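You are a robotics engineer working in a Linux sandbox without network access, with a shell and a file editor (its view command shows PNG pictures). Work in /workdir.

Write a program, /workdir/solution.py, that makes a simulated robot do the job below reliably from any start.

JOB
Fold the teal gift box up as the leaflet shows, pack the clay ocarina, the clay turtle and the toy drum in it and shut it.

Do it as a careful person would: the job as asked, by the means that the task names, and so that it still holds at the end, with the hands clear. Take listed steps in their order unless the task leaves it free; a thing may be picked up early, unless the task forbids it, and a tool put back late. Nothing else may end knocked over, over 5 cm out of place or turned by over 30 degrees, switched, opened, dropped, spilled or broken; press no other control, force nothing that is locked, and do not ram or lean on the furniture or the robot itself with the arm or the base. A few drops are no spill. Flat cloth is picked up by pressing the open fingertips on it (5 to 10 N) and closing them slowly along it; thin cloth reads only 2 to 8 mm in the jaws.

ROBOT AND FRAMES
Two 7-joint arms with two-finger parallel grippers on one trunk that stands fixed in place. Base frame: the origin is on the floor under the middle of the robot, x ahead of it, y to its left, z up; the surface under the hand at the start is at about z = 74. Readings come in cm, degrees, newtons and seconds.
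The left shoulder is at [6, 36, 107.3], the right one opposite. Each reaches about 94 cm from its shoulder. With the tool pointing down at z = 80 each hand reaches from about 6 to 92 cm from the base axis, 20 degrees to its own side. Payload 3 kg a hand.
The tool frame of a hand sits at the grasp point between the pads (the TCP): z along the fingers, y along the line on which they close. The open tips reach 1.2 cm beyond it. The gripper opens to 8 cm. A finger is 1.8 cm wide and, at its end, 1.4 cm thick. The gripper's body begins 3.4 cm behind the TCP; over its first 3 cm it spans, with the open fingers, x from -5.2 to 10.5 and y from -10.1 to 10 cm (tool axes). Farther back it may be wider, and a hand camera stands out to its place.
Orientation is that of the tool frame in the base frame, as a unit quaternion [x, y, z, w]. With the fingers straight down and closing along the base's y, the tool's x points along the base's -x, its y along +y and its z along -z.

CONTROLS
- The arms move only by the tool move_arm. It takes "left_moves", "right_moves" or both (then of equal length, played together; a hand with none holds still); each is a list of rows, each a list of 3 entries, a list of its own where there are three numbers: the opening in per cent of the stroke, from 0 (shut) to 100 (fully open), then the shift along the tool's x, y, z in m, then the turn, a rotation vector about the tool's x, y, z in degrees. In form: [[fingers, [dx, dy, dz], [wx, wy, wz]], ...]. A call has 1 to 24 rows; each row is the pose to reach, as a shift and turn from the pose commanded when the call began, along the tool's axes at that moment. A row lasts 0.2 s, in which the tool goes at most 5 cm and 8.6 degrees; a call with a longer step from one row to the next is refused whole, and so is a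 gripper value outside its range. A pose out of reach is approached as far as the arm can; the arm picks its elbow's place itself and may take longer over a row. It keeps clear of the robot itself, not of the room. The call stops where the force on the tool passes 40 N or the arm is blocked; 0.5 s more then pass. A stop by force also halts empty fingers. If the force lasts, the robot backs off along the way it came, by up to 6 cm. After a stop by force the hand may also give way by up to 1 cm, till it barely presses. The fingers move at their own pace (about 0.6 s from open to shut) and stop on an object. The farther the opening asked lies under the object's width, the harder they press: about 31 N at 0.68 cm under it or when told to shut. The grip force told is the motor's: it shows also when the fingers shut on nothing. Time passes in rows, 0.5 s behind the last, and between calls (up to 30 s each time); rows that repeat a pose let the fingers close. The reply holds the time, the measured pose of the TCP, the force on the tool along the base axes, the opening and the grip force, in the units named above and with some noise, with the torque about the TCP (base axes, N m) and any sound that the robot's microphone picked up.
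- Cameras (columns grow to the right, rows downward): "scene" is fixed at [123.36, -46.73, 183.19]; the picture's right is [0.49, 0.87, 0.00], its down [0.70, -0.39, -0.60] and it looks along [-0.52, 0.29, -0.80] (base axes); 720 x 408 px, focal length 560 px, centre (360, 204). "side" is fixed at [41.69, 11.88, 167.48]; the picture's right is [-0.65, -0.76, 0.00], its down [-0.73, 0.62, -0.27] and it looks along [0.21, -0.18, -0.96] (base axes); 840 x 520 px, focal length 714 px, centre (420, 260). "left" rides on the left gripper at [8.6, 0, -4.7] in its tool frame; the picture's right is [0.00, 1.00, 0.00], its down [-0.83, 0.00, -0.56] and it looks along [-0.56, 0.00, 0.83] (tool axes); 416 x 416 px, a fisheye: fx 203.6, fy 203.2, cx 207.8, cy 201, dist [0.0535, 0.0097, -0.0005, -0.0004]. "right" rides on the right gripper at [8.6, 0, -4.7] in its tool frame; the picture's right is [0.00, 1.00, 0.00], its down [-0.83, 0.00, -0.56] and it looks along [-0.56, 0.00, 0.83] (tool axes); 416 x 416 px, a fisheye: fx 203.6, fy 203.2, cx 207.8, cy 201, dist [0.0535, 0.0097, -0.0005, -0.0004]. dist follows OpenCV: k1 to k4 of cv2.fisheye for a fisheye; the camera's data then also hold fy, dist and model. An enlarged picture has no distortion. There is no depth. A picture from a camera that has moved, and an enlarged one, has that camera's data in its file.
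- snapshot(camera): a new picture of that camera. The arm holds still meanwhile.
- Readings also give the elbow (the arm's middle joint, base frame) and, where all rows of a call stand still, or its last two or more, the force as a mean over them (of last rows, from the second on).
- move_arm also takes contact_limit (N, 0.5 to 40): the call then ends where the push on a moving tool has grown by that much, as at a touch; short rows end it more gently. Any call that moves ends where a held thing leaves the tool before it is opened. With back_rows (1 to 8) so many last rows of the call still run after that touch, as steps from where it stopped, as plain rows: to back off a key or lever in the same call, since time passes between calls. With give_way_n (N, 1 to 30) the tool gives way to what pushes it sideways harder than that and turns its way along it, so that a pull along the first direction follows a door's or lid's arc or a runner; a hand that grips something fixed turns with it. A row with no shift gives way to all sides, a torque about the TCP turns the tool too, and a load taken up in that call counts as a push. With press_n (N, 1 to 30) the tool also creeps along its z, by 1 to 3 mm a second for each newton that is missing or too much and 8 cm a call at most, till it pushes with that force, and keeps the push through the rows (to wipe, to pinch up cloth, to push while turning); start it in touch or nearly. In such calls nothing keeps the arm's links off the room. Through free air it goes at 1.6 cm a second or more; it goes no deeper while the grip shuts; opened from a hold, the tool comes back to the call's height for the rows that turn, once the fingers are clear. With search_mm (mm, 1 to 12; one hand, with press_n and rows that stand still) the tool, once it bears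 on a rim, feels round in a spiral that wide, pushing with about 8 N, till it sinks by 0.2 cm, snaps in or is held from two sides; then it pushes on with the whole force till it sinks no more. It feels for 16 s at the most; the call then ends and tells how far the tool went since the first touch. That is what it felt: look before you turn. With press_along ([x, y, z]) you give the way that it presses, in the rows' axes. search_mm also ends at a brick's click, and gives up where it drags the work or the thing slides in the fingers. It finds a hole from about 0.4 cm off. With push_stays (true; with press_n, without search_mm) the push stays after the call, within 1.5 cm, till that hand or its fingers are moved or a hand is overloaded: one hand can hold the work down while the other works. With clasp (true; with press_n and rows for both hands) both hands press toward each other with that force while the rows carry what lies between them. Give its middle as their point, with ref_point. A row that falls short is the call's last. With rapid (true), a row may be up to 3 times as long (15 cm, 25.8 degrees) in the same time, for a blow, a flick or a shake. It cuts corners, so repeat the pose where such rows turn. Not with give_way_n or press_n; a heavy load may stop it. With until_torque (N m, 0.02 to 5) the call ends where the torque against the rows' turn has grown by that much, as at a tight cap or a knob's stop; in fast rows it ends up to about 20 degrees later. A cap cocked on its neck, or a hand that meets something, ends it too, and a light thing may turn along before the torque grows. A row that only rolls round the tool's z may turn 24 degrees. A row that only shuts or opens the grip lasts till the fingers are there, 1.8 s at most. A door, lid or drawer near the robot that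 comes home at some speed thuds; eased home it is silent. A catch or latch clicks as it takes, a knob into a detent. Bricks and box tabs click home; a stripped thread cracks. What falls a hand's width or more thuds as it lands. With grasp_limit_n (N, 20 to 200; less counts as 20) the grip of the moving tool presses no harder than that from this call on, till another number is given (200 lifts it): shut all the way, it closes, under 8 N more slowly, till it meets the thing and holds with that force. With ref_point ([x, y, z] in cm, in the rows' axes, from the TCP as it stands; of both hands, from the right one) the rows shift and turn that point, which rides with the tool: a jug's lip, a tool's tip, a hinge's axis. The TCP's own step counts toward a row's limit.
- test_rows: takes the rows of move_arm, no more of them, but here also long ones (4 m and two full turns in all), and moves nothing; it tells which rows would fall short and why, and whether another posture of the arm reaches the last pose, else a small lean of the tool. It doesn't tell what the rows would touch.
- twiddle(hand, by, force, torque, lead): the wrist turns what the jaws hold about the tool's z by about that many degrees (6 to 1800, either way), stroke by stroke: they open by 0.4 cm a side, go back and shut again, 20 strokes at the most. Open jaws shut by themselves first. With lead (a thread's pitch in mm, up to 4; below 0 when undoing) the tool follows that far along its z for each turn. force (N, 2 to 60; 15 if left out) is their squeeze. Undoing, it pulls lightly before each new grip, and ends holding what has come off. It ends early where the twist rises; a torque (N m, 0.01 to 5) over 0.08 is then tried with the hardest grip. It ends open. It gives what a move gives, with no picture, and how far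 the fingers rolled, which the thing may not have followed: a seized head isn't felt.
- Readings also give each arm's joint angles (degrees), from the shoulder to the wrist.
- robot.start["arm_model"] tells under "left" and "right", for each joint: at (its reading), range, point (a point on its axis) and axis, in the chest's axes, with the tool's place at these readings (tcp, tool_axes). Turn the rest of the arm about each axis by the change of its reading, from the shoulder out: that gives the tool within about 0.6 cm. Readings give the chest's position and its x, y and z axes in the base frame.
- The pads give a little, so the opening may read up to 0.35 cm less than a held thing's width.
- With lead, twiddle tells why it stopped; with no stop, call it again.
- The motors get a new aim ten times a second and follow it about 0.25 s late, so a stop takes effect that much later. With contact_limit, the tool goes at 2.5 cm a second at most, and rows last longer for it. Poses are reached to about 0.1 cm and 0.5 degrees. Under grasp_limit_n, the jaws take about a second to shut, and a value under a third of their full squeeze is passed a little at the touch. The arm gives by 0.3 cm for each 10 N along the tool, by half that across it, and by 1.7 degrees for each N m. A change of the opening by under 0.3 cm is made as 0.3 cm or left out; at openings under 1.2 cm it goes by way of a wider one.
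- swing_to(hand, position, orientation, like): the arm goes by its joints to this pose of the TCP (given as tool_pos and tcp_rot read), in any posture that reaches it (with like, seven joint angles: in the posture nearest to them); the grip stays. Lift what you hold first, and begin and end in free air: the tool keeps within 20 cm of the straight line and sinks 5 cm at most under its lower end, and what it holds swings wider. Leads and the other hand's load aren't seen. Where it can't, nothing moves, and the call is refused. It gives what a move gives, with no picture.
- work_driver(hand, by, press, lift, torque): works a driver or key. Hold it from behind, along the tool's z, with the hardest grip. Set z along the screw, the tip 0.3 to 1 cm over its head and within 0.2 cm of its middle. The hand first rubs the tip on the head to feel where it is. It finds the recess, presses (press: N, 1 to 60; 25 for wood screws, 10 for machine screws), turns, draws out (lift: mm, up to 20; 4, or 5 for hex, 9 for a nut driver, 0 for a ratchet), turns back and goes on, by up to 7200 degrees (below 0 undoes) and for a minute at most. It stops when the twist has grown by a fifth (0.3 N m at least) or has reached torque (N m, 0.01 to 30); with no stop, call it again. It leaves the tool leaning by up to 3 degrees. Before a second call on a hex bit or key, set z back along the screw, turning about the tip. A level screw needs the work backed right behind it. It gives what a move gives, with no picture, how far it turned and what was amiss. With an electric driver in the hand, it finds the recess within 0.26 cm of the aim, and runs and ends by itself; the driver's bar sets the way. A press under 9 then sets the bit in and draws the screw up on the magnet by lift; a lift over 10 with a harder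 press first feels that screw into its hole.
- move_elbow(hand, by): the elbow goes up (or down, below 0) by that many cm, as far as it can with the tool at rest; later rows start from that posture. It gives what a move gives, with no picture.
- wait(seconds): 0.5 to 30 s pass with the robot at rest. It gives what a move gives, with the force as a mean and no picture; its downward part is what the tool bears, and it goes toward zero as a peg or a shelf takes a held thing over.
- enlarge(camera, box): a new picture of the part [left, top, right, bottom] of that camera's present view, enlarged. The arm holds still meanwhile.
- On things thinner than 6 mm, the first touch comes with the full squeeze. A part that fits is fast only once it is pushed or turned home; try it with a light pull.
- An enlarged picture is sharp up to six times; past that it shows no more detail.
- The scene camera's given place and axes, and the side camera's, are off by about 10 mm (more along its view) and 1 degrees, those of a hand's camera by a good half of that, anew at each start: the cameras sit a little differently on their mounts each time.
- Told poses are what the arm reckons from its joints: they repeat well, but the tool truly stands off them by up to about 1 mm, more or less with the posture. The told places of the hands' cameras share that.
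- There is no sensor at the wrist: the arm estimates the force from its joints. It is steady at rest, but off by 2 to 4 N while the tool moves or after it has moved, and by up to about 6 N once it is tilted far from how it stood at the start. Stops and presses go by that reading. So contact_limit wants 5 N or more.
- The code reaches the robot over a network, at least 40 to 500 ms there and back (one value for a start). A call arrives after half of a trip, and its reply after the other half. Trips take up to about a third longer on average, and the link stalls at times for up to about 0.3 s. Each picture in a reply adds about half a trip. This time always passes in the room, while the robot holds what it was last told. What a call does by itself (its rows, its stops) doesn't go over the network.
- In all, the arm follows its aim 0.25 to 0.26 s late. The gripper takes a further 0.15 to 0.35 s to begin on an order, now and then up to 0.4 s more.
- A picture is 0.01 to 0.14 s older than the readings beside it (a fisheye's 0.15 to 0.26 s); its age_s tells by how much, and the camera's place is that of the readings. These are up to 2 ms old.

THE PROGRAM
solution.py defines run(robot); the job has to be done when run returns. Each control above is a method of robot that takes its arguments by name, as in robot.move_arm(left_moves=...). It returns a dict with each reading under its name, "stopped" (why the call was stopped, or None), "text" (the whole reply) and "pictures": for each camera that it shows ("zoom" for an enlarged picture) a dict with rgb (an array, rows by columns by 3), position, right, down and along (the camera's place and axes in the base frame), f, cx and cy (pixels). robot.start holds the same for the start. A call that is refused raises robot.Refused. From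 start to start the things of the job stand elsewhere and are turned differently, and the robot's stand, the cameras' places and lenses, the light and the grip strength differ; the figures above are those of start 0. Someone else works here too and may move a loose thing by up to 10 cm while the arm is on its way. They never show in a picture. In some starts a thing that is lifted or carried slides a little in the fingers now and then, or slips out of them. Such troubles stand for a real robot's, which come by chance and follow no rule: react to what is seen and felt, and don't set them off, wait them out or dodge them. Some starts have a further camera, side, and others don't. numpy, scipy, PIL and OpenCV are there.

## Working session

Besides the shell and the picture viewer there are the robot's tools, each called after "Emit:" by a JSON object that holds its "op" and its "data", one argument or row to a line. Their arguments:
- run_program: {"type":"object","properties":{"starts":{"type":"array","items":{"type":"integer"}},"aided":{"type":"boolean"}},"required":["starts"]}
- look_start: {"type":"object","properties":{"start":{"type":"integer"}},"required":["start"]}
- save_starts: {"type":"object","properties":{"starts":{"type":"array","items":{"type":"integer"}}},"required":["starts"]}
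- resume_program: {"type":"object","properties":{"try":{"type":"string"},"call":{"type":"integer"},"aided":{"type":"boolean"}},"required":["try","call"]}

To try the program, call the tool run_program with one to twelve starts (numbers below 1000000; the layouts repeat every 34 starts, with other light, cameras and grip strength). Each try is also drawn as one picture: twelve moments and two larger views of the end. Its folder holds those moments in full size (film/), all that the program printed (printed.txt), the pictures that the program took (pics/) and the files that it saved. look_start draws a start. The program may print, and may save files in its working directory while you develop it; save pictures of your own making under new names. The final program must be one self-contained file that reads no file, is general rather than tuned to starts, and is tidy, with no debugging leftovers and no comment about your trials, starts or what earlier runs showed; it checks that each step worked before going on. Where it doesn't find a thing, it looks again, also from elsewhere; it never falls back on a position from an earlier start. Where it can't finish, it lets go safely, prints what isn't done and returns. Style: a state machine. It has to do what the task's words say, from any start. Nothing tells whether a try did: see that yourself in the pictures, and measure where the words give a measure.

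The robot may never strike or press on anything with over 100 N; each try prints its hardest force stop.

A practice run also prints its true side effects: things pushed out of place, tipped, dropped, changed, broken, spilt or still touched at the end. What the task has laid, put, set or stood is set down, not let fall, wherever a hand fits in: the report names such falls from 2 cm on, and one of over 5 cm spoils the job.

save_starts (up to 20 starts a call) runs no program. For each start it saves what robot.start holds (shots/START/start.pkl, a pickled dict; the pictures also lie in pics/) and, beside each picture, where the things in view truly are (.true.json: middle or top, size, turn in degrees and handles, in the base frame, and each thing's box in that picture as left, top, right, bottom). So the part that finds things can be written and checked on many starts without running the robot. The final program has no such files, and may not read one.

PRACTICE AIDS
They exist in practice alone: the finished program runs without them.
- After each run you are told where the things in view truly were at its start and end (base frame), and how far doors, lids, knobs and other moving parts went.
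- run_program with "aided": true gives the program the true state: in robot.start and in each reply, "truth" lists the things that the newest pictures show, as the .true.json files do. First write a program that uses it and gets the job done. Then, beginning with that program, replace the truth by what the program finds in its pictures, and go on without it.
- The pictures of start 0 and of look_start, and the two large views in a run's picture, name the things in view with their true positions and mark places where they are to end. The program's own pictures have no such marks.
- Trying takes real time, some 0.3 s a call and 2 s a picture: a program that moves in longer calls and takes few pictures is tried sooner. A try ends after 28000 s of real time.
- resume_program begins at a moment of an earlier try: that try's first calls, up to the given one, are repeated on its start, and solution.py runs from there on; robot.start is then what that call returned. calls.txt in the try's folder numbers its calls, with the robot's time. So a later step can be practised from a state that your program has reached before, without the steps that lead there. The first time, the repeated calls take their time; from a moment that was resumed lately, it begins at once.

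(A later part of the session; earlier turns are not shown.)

```bash
cd /workdir && cat src/e_plan.py; cat build.py; cat dev/hook.py; cat lo.sh
```

```text
# ---------------------------------------------------------------- planning

def outward(hand):
    """The heading, in the box's frame, that turns a hand's camera to its own side."""
    return 90 - 90 * SIDE[hand]


def roles(box):
    """The hand that works at the front wall and the one that works at the lid. The right one takes the far end."""
    return ('right', 'left') if box.axes[0, 1] < 0 else ('left', 'right')


def clearance(pose, points, load=0.0):
    """The least distance from the hand, and a toy of that radius in it, to any of the points."""
    if not len(points):
        return np.inf
    half = pose.opening / 2
    low = vec((-1, half, -1), (-1, half, -3.4), (-3, 0, -30), (-5.2, 0, -30), (-6, 0, -30), (-load, 0, -0.6))
    high = vec((1, half + 1.4, TIP), (1, half + 2.2, -1), (3, 10.2, -3.4), (10.5, 3, -3.4), (6, 6, -9), (load, load, 1.7))
    seen = (points - pose.place) @ pose.axes
    seen[:, 1] = np.abs(seen[:, 1])
    beyond = np.maximum(np.maximum(low[:, None] - seen, seen - high[:, None]), 0)[:6 if load else 5]
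    return np.sqrt((beyond ** 2).sum(axis=2).min())


def toy_points(toys):
    """Points that fill the toys' bodies."""
    points = [toy.place + vec(*reach * KINDS[name].sizes[0] * unit(way), z) for name, toy in toys.items()
              for way in range(0, 360, 30) for reach, z in ((1.1, 1.2), (0.6, 2.2))]
    return vec(*points).reshape(-1, 3)


def lack(have, want):
    return max(0.0, want - have)


def key_poses(box, phase):
    """The farthest-flung poses of a phase of the folding, and the stretch of the box that needs table under it."""
    front, lid = roles(box)
    f, l = SIDE[front], SIDE[lid]
    if phase == 'tray':
        poses = [(front, box.pose((0, -19.5, 0), outward(front))),
                 (front, box.pose((0, -16.5, 3.7), outward(front), 0, -17 * f)),
                 (lid, box.pose((2.5 * l, 16.5, 0.4), 90, 6, -6 * l, 5)),
                 (lid, box.pose((0, 7.4, 5), 90, 32, 0, 8))]
        for hand, s in SIDE.items():
            poses += [(hand, box.pose((15 * s, 0, 0), 90)), (hand, box.pose((14.5 * s, 0, 1), outward(hand), 8)),
                      *[(hand, box.pose((5.4 * s, y, 2.6), outward(hand), 8, 0, 7)) for y in (-6.5, 6.5)]]
        return poses, (-13, 18)
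    poses = [(front, box.pose((10.7 * f, -7, 5.4), 270, 22, 0, 8)), (front, box.pose((0, 9, 4), 90, 33, 0, 8)),
             (lid, box.pose((3 * l, -6, 12), outward(lid), 8, -20 * l, 4))]
    if phase == 'shut':
        return poses + [(lid, box.pose((3 * l, 27, 11), outward(lid), 8, 10 * l))], (-9, 10)
    poses += [(lid, box.pose((4.4 * l, 32, 0), outward(lid))), (lid, box.pose((4.4 * l, 29.7, 3.3), outward(lid), 0, 15 * l))]
    for hand, s in SIDE.items():
        poses += [(hand, box.pose((13.7 * s, 20.2, 0), 90)), (hand, box.pose((13.2 * s, 20.2, 1), outward(hand), 9)),
                  (hand, box.pose((4.4 * s, 19, 0.4), outward(hand), 10, 0, 4))]
    return poses, (-9, 23.5)


def sweep(box, goal):
    """The box at some moments of a slide to that stand."""
    return [Box(*box.stand + share * (goal - box.stand), box.folds) for share in (0.25, 0.5, 0.75, 1)]


class Siting:
    """Rates places for the box: in reach, on the table and clear of everything else."""

    def __init__(self, box, desk, toys):
        self.box, self.desk, self.toys = box, desk, toys
        self.yaw = 90 * np.sign(sind(box.stand[2])) + 360 * np.round(box.stand[2] / 360)
        self.rim = box.local(box.edges())
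        self.toy_points = toy_points(toys)

    def trouble(self, stand, phase):
        """By how many cm, in all, that stand falls short for the phase."""
        frame = Frame(*stand, mirror=self.yaw < 0)
        poses, span = key_poses(frame, phase)
        corners = frame.world([(u, y, 0) for u in (-9.5, 9.5) for y in span])
        return (lack(corners[:, 0].min(), self.desk.near) + lack(corners[:, 1].min(), self.desk.right)
                + sum(lack(REACH, stretch(hand, pose)) for hand, pose in poses)
                + lack(min(clearance(pose, self.desk.obstacles) for hand, pose in poses if hand == 'left'), 2)
                + 3 * lack(min(clearance(pose, self.toy_points) for _, pose in poses), 1))

    def shove(self, stand):
        """How far the card would push into the toys on its way to that stand."""
        worst = 0.0
        for share in np.linspace(0.2, 1, 5):
            rim = Frame(*self.box.stand + share * (stand - self.box.stand), mirror=self.yaw < 0).world(self.rim)
            for name, toy in self.toys.items():
                gap = np.linalg.norm((rim - toy.place)[:, :2], axis=1).min()
                inside = cv2.pointPolygonTest(cv2.convexHull(rim[:, :2].astype(np.float32)), toy.place[:2], False) > 0
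                worst = max(worst, lack(-gap if inside else gap, KINDS[name].radius + 0.5))
        return worst

    def best(self, phase, later):
        def cost(place):
            stand = vec(*place, self.yaw)
            return (self.trouble(stand, phase) + 0.3 * sum(self.trouble(stand, other) for other in later)
                    + 0.5 * self.shove(stand) + 0.01 * np.linalg.norm(place - self.box.stand[:2])
                    + 0.03 * lack(place[1] - self.desk.right, 13) + 0.03 * lack(place[0], 52))

        place = min((vec(x, y) for x in range(42, 70, 4) for y in range(-28, 4, 4)), key=cost)
        for size in (2, 1, 0.5):
            place = min((place + size * vec(x, y) for x in (-1, 0, 1) for y in (-1, 0, 1)), key=cost)
        return vec(*place, self.yaw)


def within_wrist(hand, pose):
    return abs(hand_angles(hand, pose.axes)[0] - MID_HEADING[hand]) < 158


def grasps(name, toy, points):
    """For each hand, the best way to take the toy and its cost. Far toys are taken with the hand leaning back."""
    kind, spot = KINDS[name], Frame(*toy.place[:2], z=toy.place[2])
    best = {}
    for hand in HANDS:
        for head in toy.heading + np.arange(0, 360, 15):
            for lean in range(0, -41, -8):
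                for opening in (7.2, 5.8):
                    pose = spot.pose((0, 0, GRASP_LEVEL + 0.95 * sind(-lean)), head, lean, 0, opening)
                    pose = pose._replace(place=pose.place + vec(*unit(head), 0) * 0.6 * sind(-lean))
                    cost = (3 * lack(REACH, stretch(hand, pose)) - lean / 12 + 0.4 * (7.2 - opening) + 0.3 * (hand == 'right')
                            + (kind.sizes[0] > kind.sizes[1]) * 3 * sind(head - toy.heading) ** 2)
                    if within_wrist(hand, pose) and cost < best.get(hand, (np.inf,))[0]:
                        cost += 5 * lack(clearance(pose, points), 1.5)
                        best[hand] = min(best.get(hand, (np.inf,)), (cost, pose), key=lambda option: option[0])
    return best


def stowed(name, toy, box, slack=0.0):
    """Whether the toy lies in the tray, clear of where the wings and the flap go."""
    u, y, _ = box.local(toy.place)
    size = KINDS[name].sizes[0] - slack
    return abs(u) + size < 6.5 and -5.6 < y - size and y + size < 6.7


def slot(name, hand, box, others, points):
    """The best pose in which that hand can lay the toy in the tray, and its cost."""
    kind = KINDS[name]
    best = np.inf, None
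    for u in kind.slot[0] + np.arange(-7, 7.1, 0.5):
        for y in kind.slot[1] + np.arange(-6, 6.1, 0.5):
            place = box.world((u, y, 0))
            if not stowed(name, Toy(place, 0), box, slack=-0.3):
                continue
            base = 0.2 * np.hypot(u - kind.slot[0], y - kind.slot[1]) + 5 * sum(
                lack(np.linalg.norm((place - toy.place)[:2]), kind.sizes[0] + KINDS[other].sizes[0] + 0.8)
                for other, toy in others.items())
            for head in range(0, 360, 90):
                pose = box.pose((u, y, 2 * SKIN + GRASP_LEVEL), head, 0, 0, 2 * kind.sizes[1] + 0.8)
                cost = (base + 3 * lack(REACH, stretch(hand, pose))
                        + 5 * lack(6.5 - abs(u), kind.radius if head % 180 == 0 else 0))
                if within_wrist(hand, pose) and cost < best[0]:
                    cost += 5 * lack(clearance(pose._replace(place=pose.place + vec(0, 0, 1)), points), 0.6)
                    best = min(best, (cost, pose), key=lambda option: option[0])
    return best


#!/usr/bin/env python3
"""build.py final | dev [truth] [stop=STATE] [trouble=N] [ck=RUNDIR:CALL[:STOP],...] [fine=f,g] [x=file]"""
import sys,glob,base64,re
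src=''.join(open(f).read() for f in sorted(glob.glob('/workdir/src/*.py')))
a=sys.argv[1:]; kv=dict(x.split('=') for x in a if '=' in x)
if a[0]=='dev':
    res=[]
    for ck in kv['ck'].split(',') if 'ck' in kv else []:
        d,c0,*stop=ck.split(':')
        t=float(re.search(r'STATE .* call %s t(\d+)'%c0,open('/workdir/runs/%s/log.txt'%d).read()).group(1))
        res.append((t,int(c0),stop[0].replace('_',' ') if stop else None,base64.b64encode(open('/workdir/runs/%s/ck%03d.pkl'%(d,int(c0)),'rb').read()).decode()))
    src+='\n\nUSE_TRUTH=%r; STOP_AT=%r; MAX_TROUBLE=%s; FINE=%r; RESUME=%r\n'%('truth' in a,kv.get('stop','').replace('_',' '),kv.get('trouble',0),kv.get('fine','').split(',') if 'fine' in kv else None,res)+open('/workdir/dev/hook.py').read()
if 'x' in kv: src+='\n'+open('/workdir/'+kv['x']).read()
compile(src,'solution.py','exec'); open('/workdir/solution.py','w').write(src); print(len(src.splitlines()),'lines')


# ======== development hook (not part of the final program)
import pickle, base64, traceback, time
np.set_printoptions(precision=2, suppress=True, linewidth=200)
LOG=open('log.txt','w',buffering=1)
_print=print
def log(*a): LOG.write(' '.join(str(x) for x in a)+'\n')
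def print(*a): log('##',*a); _print(*a)
SHORT={n:''.join(w[0] for w in n.split()) for n in CREASES}; SHORT.update({'lid':'l','flap':'f'})
class Spy:
    def __init__(s,robot):
        s.r=robot; s.start=robot.start; s.Refused=robot.Refused; s.T={}; s.fresh=set(); s.n=0; s.job=None; s.take(robot.start); s.time=robot.start.get('time_s',0)
    def take(s,r):
        for t in r.get('truth',[]): s.T[t['name']]=t; s.fresh.add(t['name'])
        s.time=r.get('time_s',getattr(s,'time',0)); return r
    def folds(s,only=None):
        b=s.T.get('teal gift box'); out={}
        if not b: return out
        for n,t in s.T.items():
            if 'now' in t and n.startswith('teal gift box ') and (only is None or n in only):
                k=n[14:].replace('lid wing','wing').replace('lid flap','flap')
                if b['yaw']>0: k=k.replace('left','L').replace('right','left').replace('L','right')
                out[k]=t['now']
        return out
    def enlarge(s,**k): s.n+=1; return s.take(s.r.enlarge(**k))
    def swing_to(s,**k):
        s.n+=1; a=s.job.arms.reply[k['hand']+'_joint angles']; r=s.take(s.r.swing_to(**k)); log('  %d t%.0f swing'%(s.n,s.time),k['hand'],a,r[k['hand']+'_joint angles'],r['stopped'] or ''); return r
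    def test_rows(s,**k): s.n+=1; return s.r.test_rows(**k)
    def wait(s,**k): s.n+=1; return s.take(s.r.wait(**k))
    def move_arm(s,**k):
        s.n+=1; before=s.folds(); r=s.take(s.r.move_arm(**k)); j=s.job; o=''
        who=[f.name for f in traceback.extract_stack()[:-1] if f.name not in ('go','move','_send','run','<module>','state','<genexpr>')][-2:]
        for h in HANDS:
            if h+'_moves' in k or np.linalg.norm(r[h+'_contact_force'])>30:
                F=j.box or Frame(0,0); R=Rotation.from_quat(r[h+'_tcp_rot']).as_matrix()
                o+=' %s(%.2f %.2f %.2f|%.0f %.0f %.0f|%.1f)'%(h[0].upper(),*F.local(vec(*r[h+'_tool_pos'])+TIP*R[:,2]),*vec(*r[h+'_contact_force'])@F.axes,r[h+'_opening'])
        b=s.T.get('teal gift box')
        if b and j.box:
            p=j.box.local(b['centre'])
            if abs(p[:2]).max()>0.25 or b.get('tilt'): o+=' box %.1f %.1f t%s'%(*p[:2],b.get('tilt'))
        o+=' '+' '.join('%s=%.0f'%(SHORT[n],a) for n,a in s.folds().items() if abs(a-before.get(n,0))>2)
        ex=[l for l in r['text'].split('\n') if l.strip() and not l.startswith(('time_s','left_','right_','chest','left joints','right joints','stops so far'))]
        if 'out of reach' in r['text'] or 'leant' in r['text']: o+=' q %s %s'%(r['left_joint angles'],r['right_joint angles'])
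        ex=[l[:150] for l in ex if 'as much' not in l and 'press_n' not in k or l.startswith('heard')]
        log('  %d t%.0f'%(s.n,s.time),'/'.join(who)+('*' if r['stopped'] else ''),o,*ex)
        return r
def run(robot):
    spy=Spy(robot); job=Job(spy); spy.job=job; state0='survey'; looks=[]
    stop_at=STOP_AT; globals()['JOB']=job
    if RESUME and spy.time>5:
        _,spy.n,stop,data=min(RESUME,key=lambda r:abs(r[0]-spy.time)); stop_at=stop or STOP_AT
        st=pickle.loads(base64.b64decode(data)); state0=st['state']; job.mounts=st['mounts']; job.loose=st['loose']; job.box=Box(*st['stand'],st['folds'])
        job.toys={n:Toy(*t) for n,t in st['toys'].items()}; job.desk=Desk.__new__(Desk); job.desk.__dict__.update(st['desk']); job.arms.clicks=st['clicks']; job.arms.upset=st.get('upset',False)
    view0=job.view
    def view(hand,part=WIDE):
        r=spy.enlarge(camera=hand,box=part); p=r['pictures']['zoom']; v=View(hand,p,job.arms.measured(hand).axes); v.mount(job.mounts[hand])
        v.raw=dict(hand=hand,picture=p,axes=v.tool_axes,mount=job.mounts[hand],n=spy.n)
        if part!=WIDE or job.desk is None: pickle.dump(dict(v.raw,truth=dict(spy.T)),open('view%03d.pkl'%spy.n,'wb'))
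        return v
    job.view=view
    match0=job.match
    def match(views):
        t=time.process_time(); b=match0(views); tb=spy.T.get('teal gift box'); tf=spy.folds()
        pickle.dump(dict(views=[v.raw for v in views],stand=job.box.stand,folds=job.box.folds,expected=job.expected,loose=job.loose,truth=dict(spy.T),true_folds=tf),open('look%03d.pkl'%spy.n,'wb'))
        o='LOOK %d (%.1f %.1f %.1f) mis %.3f cpu %.1f'%(spy.n,*b.stand,misfit(views,b),time.process_time()-t)
        if tb: o+=' err %.2f %.2f %.1f'%(*b.local(tb['centre'])[:2],(b.stand[2]-tb['yaw']+180)%360-180)
        log(o,' '.join('%s=%.0f%s'%(SHORT[n],b.folds[n],'/%.0f'%tf[n] if n in tf else '') for n in job.loose))
        if USE_TRUTH and tb:
            good=np.abs(b.local(tb['centre'])[:2]).max()<0.35 and abs((b.stand[2]-tb['yaw']+180)%360-180)<1.3
            return Box(*(b.stand if good else (*tb['centre'][:2],tb['yaw'])),{**b.folds,**tf})
        return b
    job.match=match
    send0=job.arms._send
    def send(rows,o):
        r=send0(rows,o)
        for h,p in rows.items():
            a=job.arms.aim[h]; off=np.linalg.norm(a.place-p[-1].place); t=np.degrees(Rotation.from_matrix(a.axes.T@p[-1].axes).magnitude())
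            if not o and (off>0.25 or t>0.5): log('     resync',h,'%.2f %.1f'%(off,t))
        return r
    job.arms._send=send
    see0=job.see_toys
    def see(views):
        out=see0(views); log('TOYS',*['%s%s(%.1f %.1f)%s'%(n[-7:].split()[-1][:3],'' if n in out else '?',*job.box.local(t.place)[:2],'e%.1f'%np.linalg.norm(t.place[:2]-spy.T[n]['centre'][:2]) if n in spy.T else '') for n,t in job.toys.items()]); return out
    job.see_toys=see
    def wrap(name):
        fn=getattr(job,name.replace(' ','_'))
        def state():
            log('STATE',name,'call',spy.n,'t%.0f'%spy.time)
            if job.desk: pickle.dump(dict(state=name,mounts=job.mounts,loose=job.loose,stand=job.box.stand,folds=job.box.folds,toys={n:tuple(t) for n,t in job.toys.items()},desk=job.desk.__dict__,clicks=job.arms.clicks),open('ck%03d.pkl'%spy.n,'wb'))
            nxt=fn()
            if name=='survey': log('DESK',job.desk.near,job.desk.right,job.box.stand,job.mounts,spy.T.get('teal gift box'))
            return 'done' if nxt==stop_at else nxt
        setattr(job,name.replace(' ','_'),state)
    for name in VISITS: wrap(name)
    if FINE:
        move0=job.arms.move
        def move(ways,step=4.5,turn=8.0,**o):
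            if o or not any(f.name in FINE for f in traceback.extract_stack()[-3:]): return move0(ways,step,turn,**o)
            rows=job.arms._rows(ways,step,turn,job.arms.aim); n=len(next(iter(rows.values())))
            for i in range(0,n,3): job.arms._send({h:p[i:i+3] for h,p in rows.items()},o)
            return False
        job.arms.move=move
    if MAX_TROUBLE:
        go0=job.let_go; count=[0]
        def let_go():
            go0(); count[0]+=1
            if count[0]>=MAX_TROUBLE:
                try: job.look()
                except Failed: pass
                raise StopIteration
        job.let_go=let_go
    try: job.run(state0)
    except StopIteration: log('STOPPED')
    except Exception: log(traceback.format_exc()); raise
    log('END t%.0f'%spy.time,' '.join('%s=%.0f'%(SHORT[n],a) for n,a in spy.folds().items()))
#!/bin/bash
# lo.sh RUN_start [regex]  : summary lines (or those matching) of a run's log
for d in runs/$1*; do echo "== $d"; grep -E "${2:-^(STATE|LOOK|##|END|STOP|Trace|[A-Za-z]*Error)}" $d/log.txt | cut -c1-${3:-200}; done
```

```bash
cd /workdir; ls; ls runs 2>/dev/null | tail -30
```

```text
build.py
dev
geo0.py
last.sh
lg.sh
lo.sh
mont.py
pics
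runs
shots
show0.py
solution.py
src
start0
v
034_start2
036_start11
036_start13
036_start14
036_start15
036_start16
036_start17
036_start22
036_start23
036_start26
036_start30
036_start5
036_start6
037_start13
037_start15
037_start2
037_start26
038_start13
039_start13
040_start2
041_start36
041_start47
041_start49
041_start60
042_start47
043_start60
044_start36
045_start36
046_start36
047_start36
```

```bash
cd /workdir && cat dev/x5.py dev/probe.py; cat dev/x4.py; cat dev/sub.py; cat dev/p1.py
```

```text
import re
class Dry(Arms):
    def __init__(s,real):
        s.aim=dict(real.aim); s.track=[]; s.n=0; s.stale=set()
    def _send(s,rows,o):
        for i in range(len(next(iter(rows.values())))):
            for h in rows: s.aim[h]=rows[h][i]
            s.track.append(dict(s.aim))
        return False
    def measured(s,h): return s.aim[h]
    def opening(s,h): return 0.3
    def touch(s,h,goal,step=0): 
        a=s.aim[h]; return s.go(h,a._replace(place=(a.place+goal.place)/2)) and False
    def force(s,h): return np.zeros(3)
class DryFolder(Folder):
    def lift_edge(s,hand,crease,head,bite,top=48):
        a=s.arms; e=crease.length
        a.go(hand,over(crease.finger_back(e+.9,0,head),a.tips(hand)[2]-TABLE),crease.finger_back(e+.9,0,head),crease.finger_back(*crease.on_panel(top,e),head,15),crease.finger_back(e+1,2.2,head,10))
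def feat(t): return np.concatenate([np.r_[t[h].place,t[h].place-20*t[h].axes[:,2],t[h].place+10*t[h].axes[:,0]] for h in HANDS])
def thin(track,n=24):
    P=np.array([feat(t) for t in track]); keep=[0,len(P)-1]
    while len(keep)<n+1:
        best=(0.3,None)
        for a,b in zip(keep,keep[1:]):
            if b-a<2: continue
            d=P[b]-P[a]; q=P[a+1:b]-P[a]; t=np.clip(q@d/max(d@d,1e-9),0,1); e=np.linalg.norm(q-t[:,None]*d,axis=1)
            if e.max()>best[0]: best=(e.max(),a+1+int(e.argmax()))
        if best[1] is None: break
        keep=sorted(keep+[best[1]])
    return [track[i] for i in keep[1:]]
def probe(robot,arms,box,name,fn,keep=1.0):
    d=Dry(arms); d.track.append(dict(d.aim))
    try: fn(DryFolder(d))
    except Failed as e: pass
    tr=thin(d.track); moves={}
    for h in HANDS:
        place,axes,_=arms.aim[h]
        moves[h+'_moves']=[[float(np.clip(t[h].opening*12.5,0,100)),((t[h].place-place)@axes/100).tolist(),np.degrees(Rotation.from_matrix(axes.T@t[h].axes).as_rotvec()).tolist()] for t in tr]
    try: text=robot.test_rows(**moves)['text']
    except robot.Refused as e: return name+':REFUSED '+str(e)[:60]
    out=[]
    for line in text.split('\n'):
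        for row,why,by,deg in re.findall(r'row (\d+)[ :(]+([^;]*); short by ([\d.]+) cm and ([\d.]+)',line):
            h='left' if line.startswith('left') else 'right'; t=tr[int(row)-1]
            out.append((float(by)+float(deg)/5,'%s r%s %s %s/%s L%s R%s'%(h[0],row,why[-14:],by,deg,np.round(box.local(t['left'].place)),np.round(box.local(t['right'].place)))))
    if not out and 'short' in text and 'none' not in text.lower(): return name+':? '+text[:200]
    return name+':'+max(out)[1] if out and max(out)[0]>0.15 else ''

def run(robot):
    spy=Spy(robot); job=Job(spy); spy.job=job; arms=job.arms
    for yaw,x,y in PLACES:
        box=Box(x,y,yaw); f,l=roles(box)
        try:
            arms.move({h:[box.pose((15*SIDE[h],8,28),outward(h),opening=8)] for h in HANDS})
            for h in HANDS: arms.settle(h)
        except Exception as e: log('EXC',e)
        def flap(hand,hl,hu,wl,hy=16.8):
            def fn(F):
                a=F.arms; o=OTHER[hand]; s=SIDE[hand]
                hp=box.pose((-s*hu,hy,0.5),outward(o),hl,0,4); a.go(o,over(hp,18),hp)
                P=lambda u,y,z,t=0,ll=wl: box.pose((s*u,y,z),outward(hand),ll,s*t)
                a.go(hand,P(13,32.6,14),P(13,32.6,4),P(4.4,32.6,4),P(4.4,32,0),P(4.4,29.7,3,15),P(4.4,26.1,3.2,10,8),P(4.4,29.7,3,15),P(4.4,29.7,7,15),P(13,32.6,12))
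            return fn
        def wing(hand,hl,hu,hy,head,roll=0):
            def fn(F):
                a=F.arms; o=OTHER[hand]; s=SIDE[hand]
                hp=box.pose((-s*hu,hy,0.5),outward(o),hl,0,4); a.go(o,over(hp,18),hp)
                P=lambda u,z,t=0: box.pose((s*u,20.2,z),head,0,(-s if head==90 else s)*t)
                Q=lambda u,z: box.pose((s*u,20.2,z),outward(hand),9)
                a.go(hand,Q(17,14),Q(15,4),P(15,4),P(13.7,0),P(11,3,15),P(13.5,2.2,10),Q(13.4,2.2),Q(13,0.5),Q(8,3.2),Q(4.8,0.6),Q(9,3),Q(9,7),Q(18,16))
            return fn
        tests={}
        for v in ((10,4.4,0),(18,5.2,0),(18,5.2,4)): tests['flap %s'%(v,)]=flap(l,*v)
        for h in HANDS:
            for v in ((10,4.4,19,90),(10,4.4,19,270),(7,4.7,19,90)): tests['wing %s %s'%(h,v)]=wing(h,*v)
        b1=box.refolded(dict.fromkeys(SIDES+EARS+FRONT,90.)); b2=b1.refolded({'back wall':23,'lid':6,'flap':50})
        tests.update({'raiseB':lambda F:F.raise_back(b1),'shut':lambda F:F.shut(b2)})
        log('PLACE',yaw,x,y)
        for n,fn in tests.items():
            o=probe(robot,arms,box,n,fn)
            if o: log('    ',o)
PLACES=[(90,x,y) for y in (-3,-9,-15,-22) for x in (58,61,64)]+[(270,x,y) for x,y in ((40,-2),(43,-2),(46,-10),(41,-16),(46,-16))]
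import re
class Dry(Arms):
    def __init__(s,real):
        s.aim=dict(real.aim); s.track=[]; s.n=0; s.stale=set()
    def _send(s,rows,o):
        for i in range(len(next(iter(rows.values())))):
            for h in rows: s.aim[h]=rows[h][i]
            s.track.append(dict(s.aim))
        return False
    def measured(s,h): return s.aim[h]
    def opening(s,h): return 0.3
    def touch(s,h,goal,step=0): 
        a=s.aim[h]; return s.go(h,a._replace(place=(a.place+goal.place)/2)) and False
    def force(s,h): return np.zeros(3)
class DryFolder(Folder):
    def lift_edge(s,hand,crease,head,bite,top=48):
        a=s.arms; e=crease.length
        a.go(hand,over(crease.finger_back(e+.9,0,head),a.tips(hand)[2]-TABLE),crease.finger_back(e+.9,0,head),crease.finger_back(*crease.on_panel(top,e),head,15),crease.finger_back(e+1,2.2,head,10))
def feat(t): return np.concatenate([np.r_[t[h].place,t[h].place-20*t[h].axes[:,2],t[h].place+10*t[h].axes[:,0]] for h in HANDS])
def thin(track,n=24):
    P=np.array([feat(t) for t in track]); keep=[0,len(P)-1]
    while len(keep)<n+1:
        best=(0.3,None)
        for a,b in zip(keep,keep[1:]):
            if b-a<2: continue
            d=P[b]-P[a]; q=P[a+1:b]-P[a]; t=np.clip(q@d/max(d@d,1e-9),0,1); e=np.linalg.norm(q-t[:,None]*d,axis=1)
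            if e.max()>best[0]: best=(e.max(),a+1+int(e.argmax()))
        if best[1] is None: break
        keep=sorted(keep+[best[1]])
    return [track[i] for i in keep[1:]]
def probe(robot,arms,box,name,fn,keep=1.0):
    d=Dry(arms); d.track.append(dict(d.aim))
    try: fn(DryFolder(d))
    except Failed as e: pass
    tr=thin(d.track); moves={}
    for h in HANDS:
        place,axes,_=arms.aim[h]
        moves[h+'_moves']=[[float(np.clip(t[h].opening*12.5,0,100)),((t[h].place-place)@axes/100).tolist(),np.degrees(Rotation.from_matrix(axes.T@t[h].axes).as_rotvec()).tolist()] for t in tr]
    try: text=robot.test_rows(**moves)['text']
    except robot.Refused as e: return name+':REFUSED '+str(e)[:60]
    out=[]
    for line in text.split('\n'):
        for row,why,by,deg in re.findall(r'row (\d+)[ :(]+([^;]*); short by ([\d.]+) cm and ([\d.]+)',line):
            h='left' if line.startswith('left') else 'right'; t=tr[int(row)-1]
            out.append((float(by)+float(deg)/5,'%s r%s %s %s/%s L%s R%s'%(h[0],row,why[-14:],by,deg,np.round(box.local(t['left'].place)),np.round(box.local(t['right'].place)))))
    if not out and 'short' in text and 'none' not in text.lower(): return name+':? '+text[:200]
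    return name+':'+max(out)[1] if out and max(out)[0]>0.15 else ''
import re
class Dry(Arms):
    def __init__(s,real):
        s.aim=dict(real.aim); s.track=[]; s.n=0; s.stale=set()
    def _send(s,rows,o):
        for i in range(len(next(iter(rows.values())))):
            for h in rows: s.aim[h]=rows[h][i]
            s.track.append(dict(s.aim))
        return False
    def measured(s,h): return s.aim[h]
    def opening(s,h): return 0.3
    def touch(s,h,goal,step=0): 
        a=s.aim[h]; return s.go(h,a._replace(place=(a.place+goal.place)/2)) and False
    def force(s,h): return np.zeros(3)
class DryFolder(Folder):
    def lift_edge(s,hand,crease,head,bite,top=48):
        a=s.arms; e=crease.length
        a.go(hand,over(crease.finger_back(e+.9,0,head),a.tips(hand)[2]-TABLE),crease.finger_back(e+.9,0,head),crease.finger_back(*crease.on_panel(top,e),head,15),crease.finger_back(e+1,2.2,head,10))
def feat(t): return np.concatenate([np.r_[t[h].place,t[h].place-20*t[h].axes[:,2],t[h].place+10*t[h].axes[:,0]] for h in HANDS])
def thin(track,n=24):
    P=np.array([feat(t) for t in track]); keep=[0,len(P)-1]
    while len(keep)<n+1:
        best=(0.3,None)
        for a,b in zip(keep,keep[1:]):
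            if b-a<2: continue
            d=P[b]-P[a]; q=P[a+1:b]-P[a]; t=np.clip(q@d/max(d@d,1e-9),0,1); e=np.linalg.norm(q-t[:,None]*d,axis=1)
            if e.max()>best[0]: best=(e.max(),a+1+int(e.argmax()))
        if best[1] is None: break
        keep=sorted(keep+[best[1]])
    return [track[i] for i in keep[1:]]
def probe(robot,arms,box,name,fn,keep=1.0):
    d=Dry(arms); d.track.append(dict(d.aim))
    try: fn(DryFolder(d))
    except Failed as e: pass
    tr=thin(d.track); moves={}
    for h in HANDS:
        place,axes,_=arms.aim[h]
        moves[h+'_moves']=[[float(np.clip(t[h].opening*12.5,0,100)),((t[h].place-place)@axes/100).tolist(),np.degrees(Rotation.from_matrix(axes.T@t[h].axes).as_rotvec()).tolist()] for t in tr]
    try: text=robot.test_rows(**moves)['text']
    except robot.Refused as e: return name+':REFUSED '+str(e)[:60]
    out=[]
    for line in text.split('\n'):
        for row,why,by,deg in re.findall(r'row (\d+)[ :(]+([^;]*); short by ([\d.]+) cm and ([\d.]+)',line):
            h='left' if line.startswith('left') else 'right'; t=tr[int(row)-1]
            out.append((float(by)+float(deg)/5,'%s r%s %s %s/%s L%s R%s'%(h[0],row,why[-14:],by,deg,np.round(box.local(t['left'].place)),np.round(box.local(t['right'].place)))))
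    if not out and 'short' in text and 'none' not in text.lower(): return name+':? '+text[:200]
    return name+':'+max(out)[1] if out and max(out)[0]>0.15 else ''
def run(robot):
    spy=Spy(robot); job=Job(spy); spy.job=job; arms=job.arms
    for yaw,x,y in PLACES:
        tray=dict.fromkeys(SIDES+EARS+FRONT,90.)
        box=Box(x,y,yaw); f,l=roles(box)
        try:
            arms.move({h:[box.pose((15*SIDE[h],8,28),outward(h),opening=8)] for h in HANDS})
            for h in HANDS: arms.settle(h)
        except Exception as e: log('EXC',e)
        b1=box.refolded(tray); b2=b1.refolded({'back wall':23,'lid':6,'flap':50}); b3=box.refolded(dict.fromkeys(SIDES+EARS,82.))
        tests={'sideR':lambda F:F.fold_side(box,'right'),'sideL':lambda F:F.fold_side(box,'left'),
          'earR':lambda F:F.fold_ears(box,'right',(1,-1)),'earL':lambda F:F.fold_ears(box,'left',(1,-1)),
          'curl':lambda F:F.curl_front(box),'raiseF':lambda F:F.raise_front(box),'lock':lambda F:F.lock_front(b3),
          'flap':lambda F:(F.hold_lid(b1,f,16.8),F.bend_flap(b1)),'raiseB':lambda F:F.raise_back(b1),
          'wingL':lambda F:F.fold_lid_parts(b2,'left',False,True),'wingR':lambda F:F.fold_lid_parts(b2,'right',False,True),'shut':lambda F:F.shut(b2)}
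        log('PLACE',yaw,x,y)
        for n,fn in tests.items():
            if ONLY and n not in ONLY: continue
            o=probe(robot,arms,box,n,fn)
            if o: log('    ',o)
ONLY=None
PLACES=[(90,x,y) for y in (-4,-15) for x in (53,57,61)]+[(270,42,-6),(270,46,-6),(270,44,-14)]
def sub(path, old, new):
    s=open(path).read(); assert s.count(old)==1,(path,s.count(old),old[:70]); open(path,'w').write(s.replace(old,new))
def cut(path, start, end, new):
    s=open(path).read(); a=s.index(start); b=s.index(end,a+1); open(path,'w').write(s[:a]+new+s[b:])
A,B,C,D,E,F,G=['/workdir/src/'+n+'.py' for n in 'a_head b_arms c_box d_eyes e_plan f_steps g_job'.split()]; H='/workdir/dev/hook.py'
from v1 import *
from types import SimpleNamespace as NS
DS=pickle.load(open('desks.pkl','rb'))
DONE={**dict.fromkeys(CREASES,90.),'back wall':23,'lid':6,'flap':50,'left wing':97,'right wing':97}
for s in map(int,sys.argv[1:]) if sys.argv[1:] else range(34):
    d=DS[s]; desk=NS(near=d['near'],right=d['right'],obstacles=d['obstacles']); toys={n:Toy(*v) for n,v in d['toys'].items()}
    b=Box(*d['stand']); t=time.process_time()
    S=Siting(b,desk,toys); g=S.best('tray',['lid','shut']); o='%d (%.0f %.0f %.0f)->(%.1f %.1f) tr %.1f %.1f %.1f sh %.1f'%(s,*b.stand,*g[:2],*[S.trouble(g,p) for p in ('tray','lid','shut')],S.shove(g))
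    t1=time.process_time()-t
    b=Box(*g,{**DONE,'back wall':0,'lid':0,'flap':0,'left wing':0,'right wing':0}); S=Siting(b,desk,toys)
    if S.trouble(g,'lid')+S.trouble(g,'shut')>0.5:
        g=S.best('lid',['shut']); o+=' =>(%.1f %.1f) %.1f %.1f sh %.1f'%(*g[:2],S.trouble(g,'lid'),S.trouble(g,'shut'),S.shove(g))
    b=Box(*g,DONE); t=time.process_time()
    for n in KINDS:
        others={k:v for k,v in toys.items() if k!=n}; pts=np.vstack([desk.obstacles,b.edges(),toy_points(others)])
        G=grasps(n,toys[n],pts); SL={h:slot(n,h,b,others,pts) for h in G}; h=min(G,key=lambda h:G[h][0]+SL[h][0])
        a=hand_angles(h,G[h][1].axes); p=b.local(SL[h][1].place)
        o+=' | %s %.0f/%.0f c%.1f %.1f,%.1f c%.1f'%(h[0],a[0],a[1],G[h][0],*p[:2],SL[h][0]); toys[n]=Toy(b.world((*p[:2],0.3)),0)
    print(o,'t%.0f,%.0f'%(t1,time.process_time()-t))
```

```bash
cd /workdir && ./lo.sh 041_start36 '' 170 | tail -30; tail -25 runs/041_start36/log.txt | cut -c1-220
```

```text
STATE sides call 40 t81
LOOK 54 (53.1 -4.1 89.8) mis 0.028 cpu 0.2 err 0.07 0.03 -0.2 ls=0/0 rs=81/81
STATE sides call 54 t109
LOOK 75 (53.2 -4.1 89.8) mis 0.036 cpu 0.2 err 0.08 0.03 -0.2 ls=75/76 rs=80/81
STATE sides call 75 t156
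STATE ears call 75 t156
LOOK 91 (53.3 -4.2 90.0) mis 0.036 cpu 0.3 err 0.07 0.06 -0.0 ls=77/76 rs=76/73 lbe=-7/-8 lfe=-6/-8 rbe=83/84 rfe=86/85
STATE ears call 91 t200
LOOK 107 (53.3 -4.2 90.3) mis 0.032 cpu 0.3 err 0.05 0.00 0.3 ls=71/68 rs=84/82 lbe=84/83 lfe=83/83 rbe=85/84 rfe=88/85
STATE ears call 107 t244
STATE front wall call 107 t244
## Trouble with front wall: something lies in the way of the right hand
LOOK 119 (53.2 -4.1 89.9) mis 0.036 cpu 0.3 err 0.07 -0.04 -0.1 ls=71/68 rs=83/82 fw=0/0 wt=1/-0 iw=0/-0
STATE front wall call 119 t268
LOOK 137 (53.1 -4.0 89.9) mis 0.034 cpu 0.3 err 0.14 -0.04 -0.1 ls=71/68 rs=84/82 fw=2/1 wt=31/42 iw=12/3
STATE front wall call 137 t309
LOOK 151 (53.0 -4.0 90.0) mis 0.036 cpu 0.3 err 0.13 -0.01 -0.0 ls=71/68 rs=83/81 fw=41/41 wt=36/38 iw=4/2
STATE front wall call 151 t345
STATE inner wall call 151 t345
## Trouble with inner wall: stopped in row 14 (right hand): the held thing left the tool; the commanded pose is now the measured one
LOOK 168 (53.0 -4.0 90.2) mis 0.032 cpu 0.3 err 0.00 0.03 0.2 ls=91/89 rs=90/89 fw=89/90 wt=100/77 iw=88/102
STATE inner wall call 168 t389
LOOK 188 (53.1 -4.0 90.6) mis 0.034 cpu 0.2 err 0.08 0.01 0.6 ls=90/89 rs=90/89 fw=90/90
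STATE tabs call 188 t439
LOOK 201 (53.1 -4.0 90.6) mis 0.032 cpu 0.1 err 0.09 0.02 -0.4 ls=91/89 rs=90/89 fw=89/90
STATE back wall call 201 t463
## Trouble with back wall: the left hand fell short of its pose
## While letting go: stopped in row 2 (left hand): the arm was blocked (arm near the other arm); the commanded pose is now the measured one
Traceback (most recent call last):
Traceback (most recent call last):
  File "solution.py", line 1181, in look
    views = self.views_of_box() if attempt != 2 else self.overview(0)
            ~~~~~~~~~~~~~~~~~^^
  File "solution.py", line 1166, in views_of_box
    return self.views_from({hand: self.box.pose((15 * SIDE[hand], (span.min() + span.max()) / 2, 28),
           ~~~~~~~~~~~~~~~^^^^^^^^^^^^^^^^^^^^^^^^^^^^^^^^^^^^^^^^^^^^^^^^^^^^^^^^^^^^^^^^^^^^^^^^^^^
  File "solution.py", line 1155, in views_from
    self.rise()
    ~~~~~~~~~^^
  File "solution.py", line 1151, in rise
    self.arms.move({hand: [self.arms.raised(hand, np.clip(TABLE + 30 - self.arms.tips(hand)[2], 0, low))]
    ~~~~~~~~~~~~~~^^^^^^^^^^^^^^^^^^^^^^^^^^^^^^^^^^^^^^^^^^^^^^^^^^^^^^^^^^^^^^^^^^^^^^^^^^^^^^^^^^^^^^^
  File "solution.py", line 206, in move
    return self._send(rows, options)
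           ~~~~~~~~~~^^^^^^^^^^^^^^^
  File "solution.py", line 1506, in send
    r=send0(rows,o)
  File "solution.py", line 199, in _send
    raise Failed(trouble)
<run_path>.Failed: the left hand fell short of its pose
```

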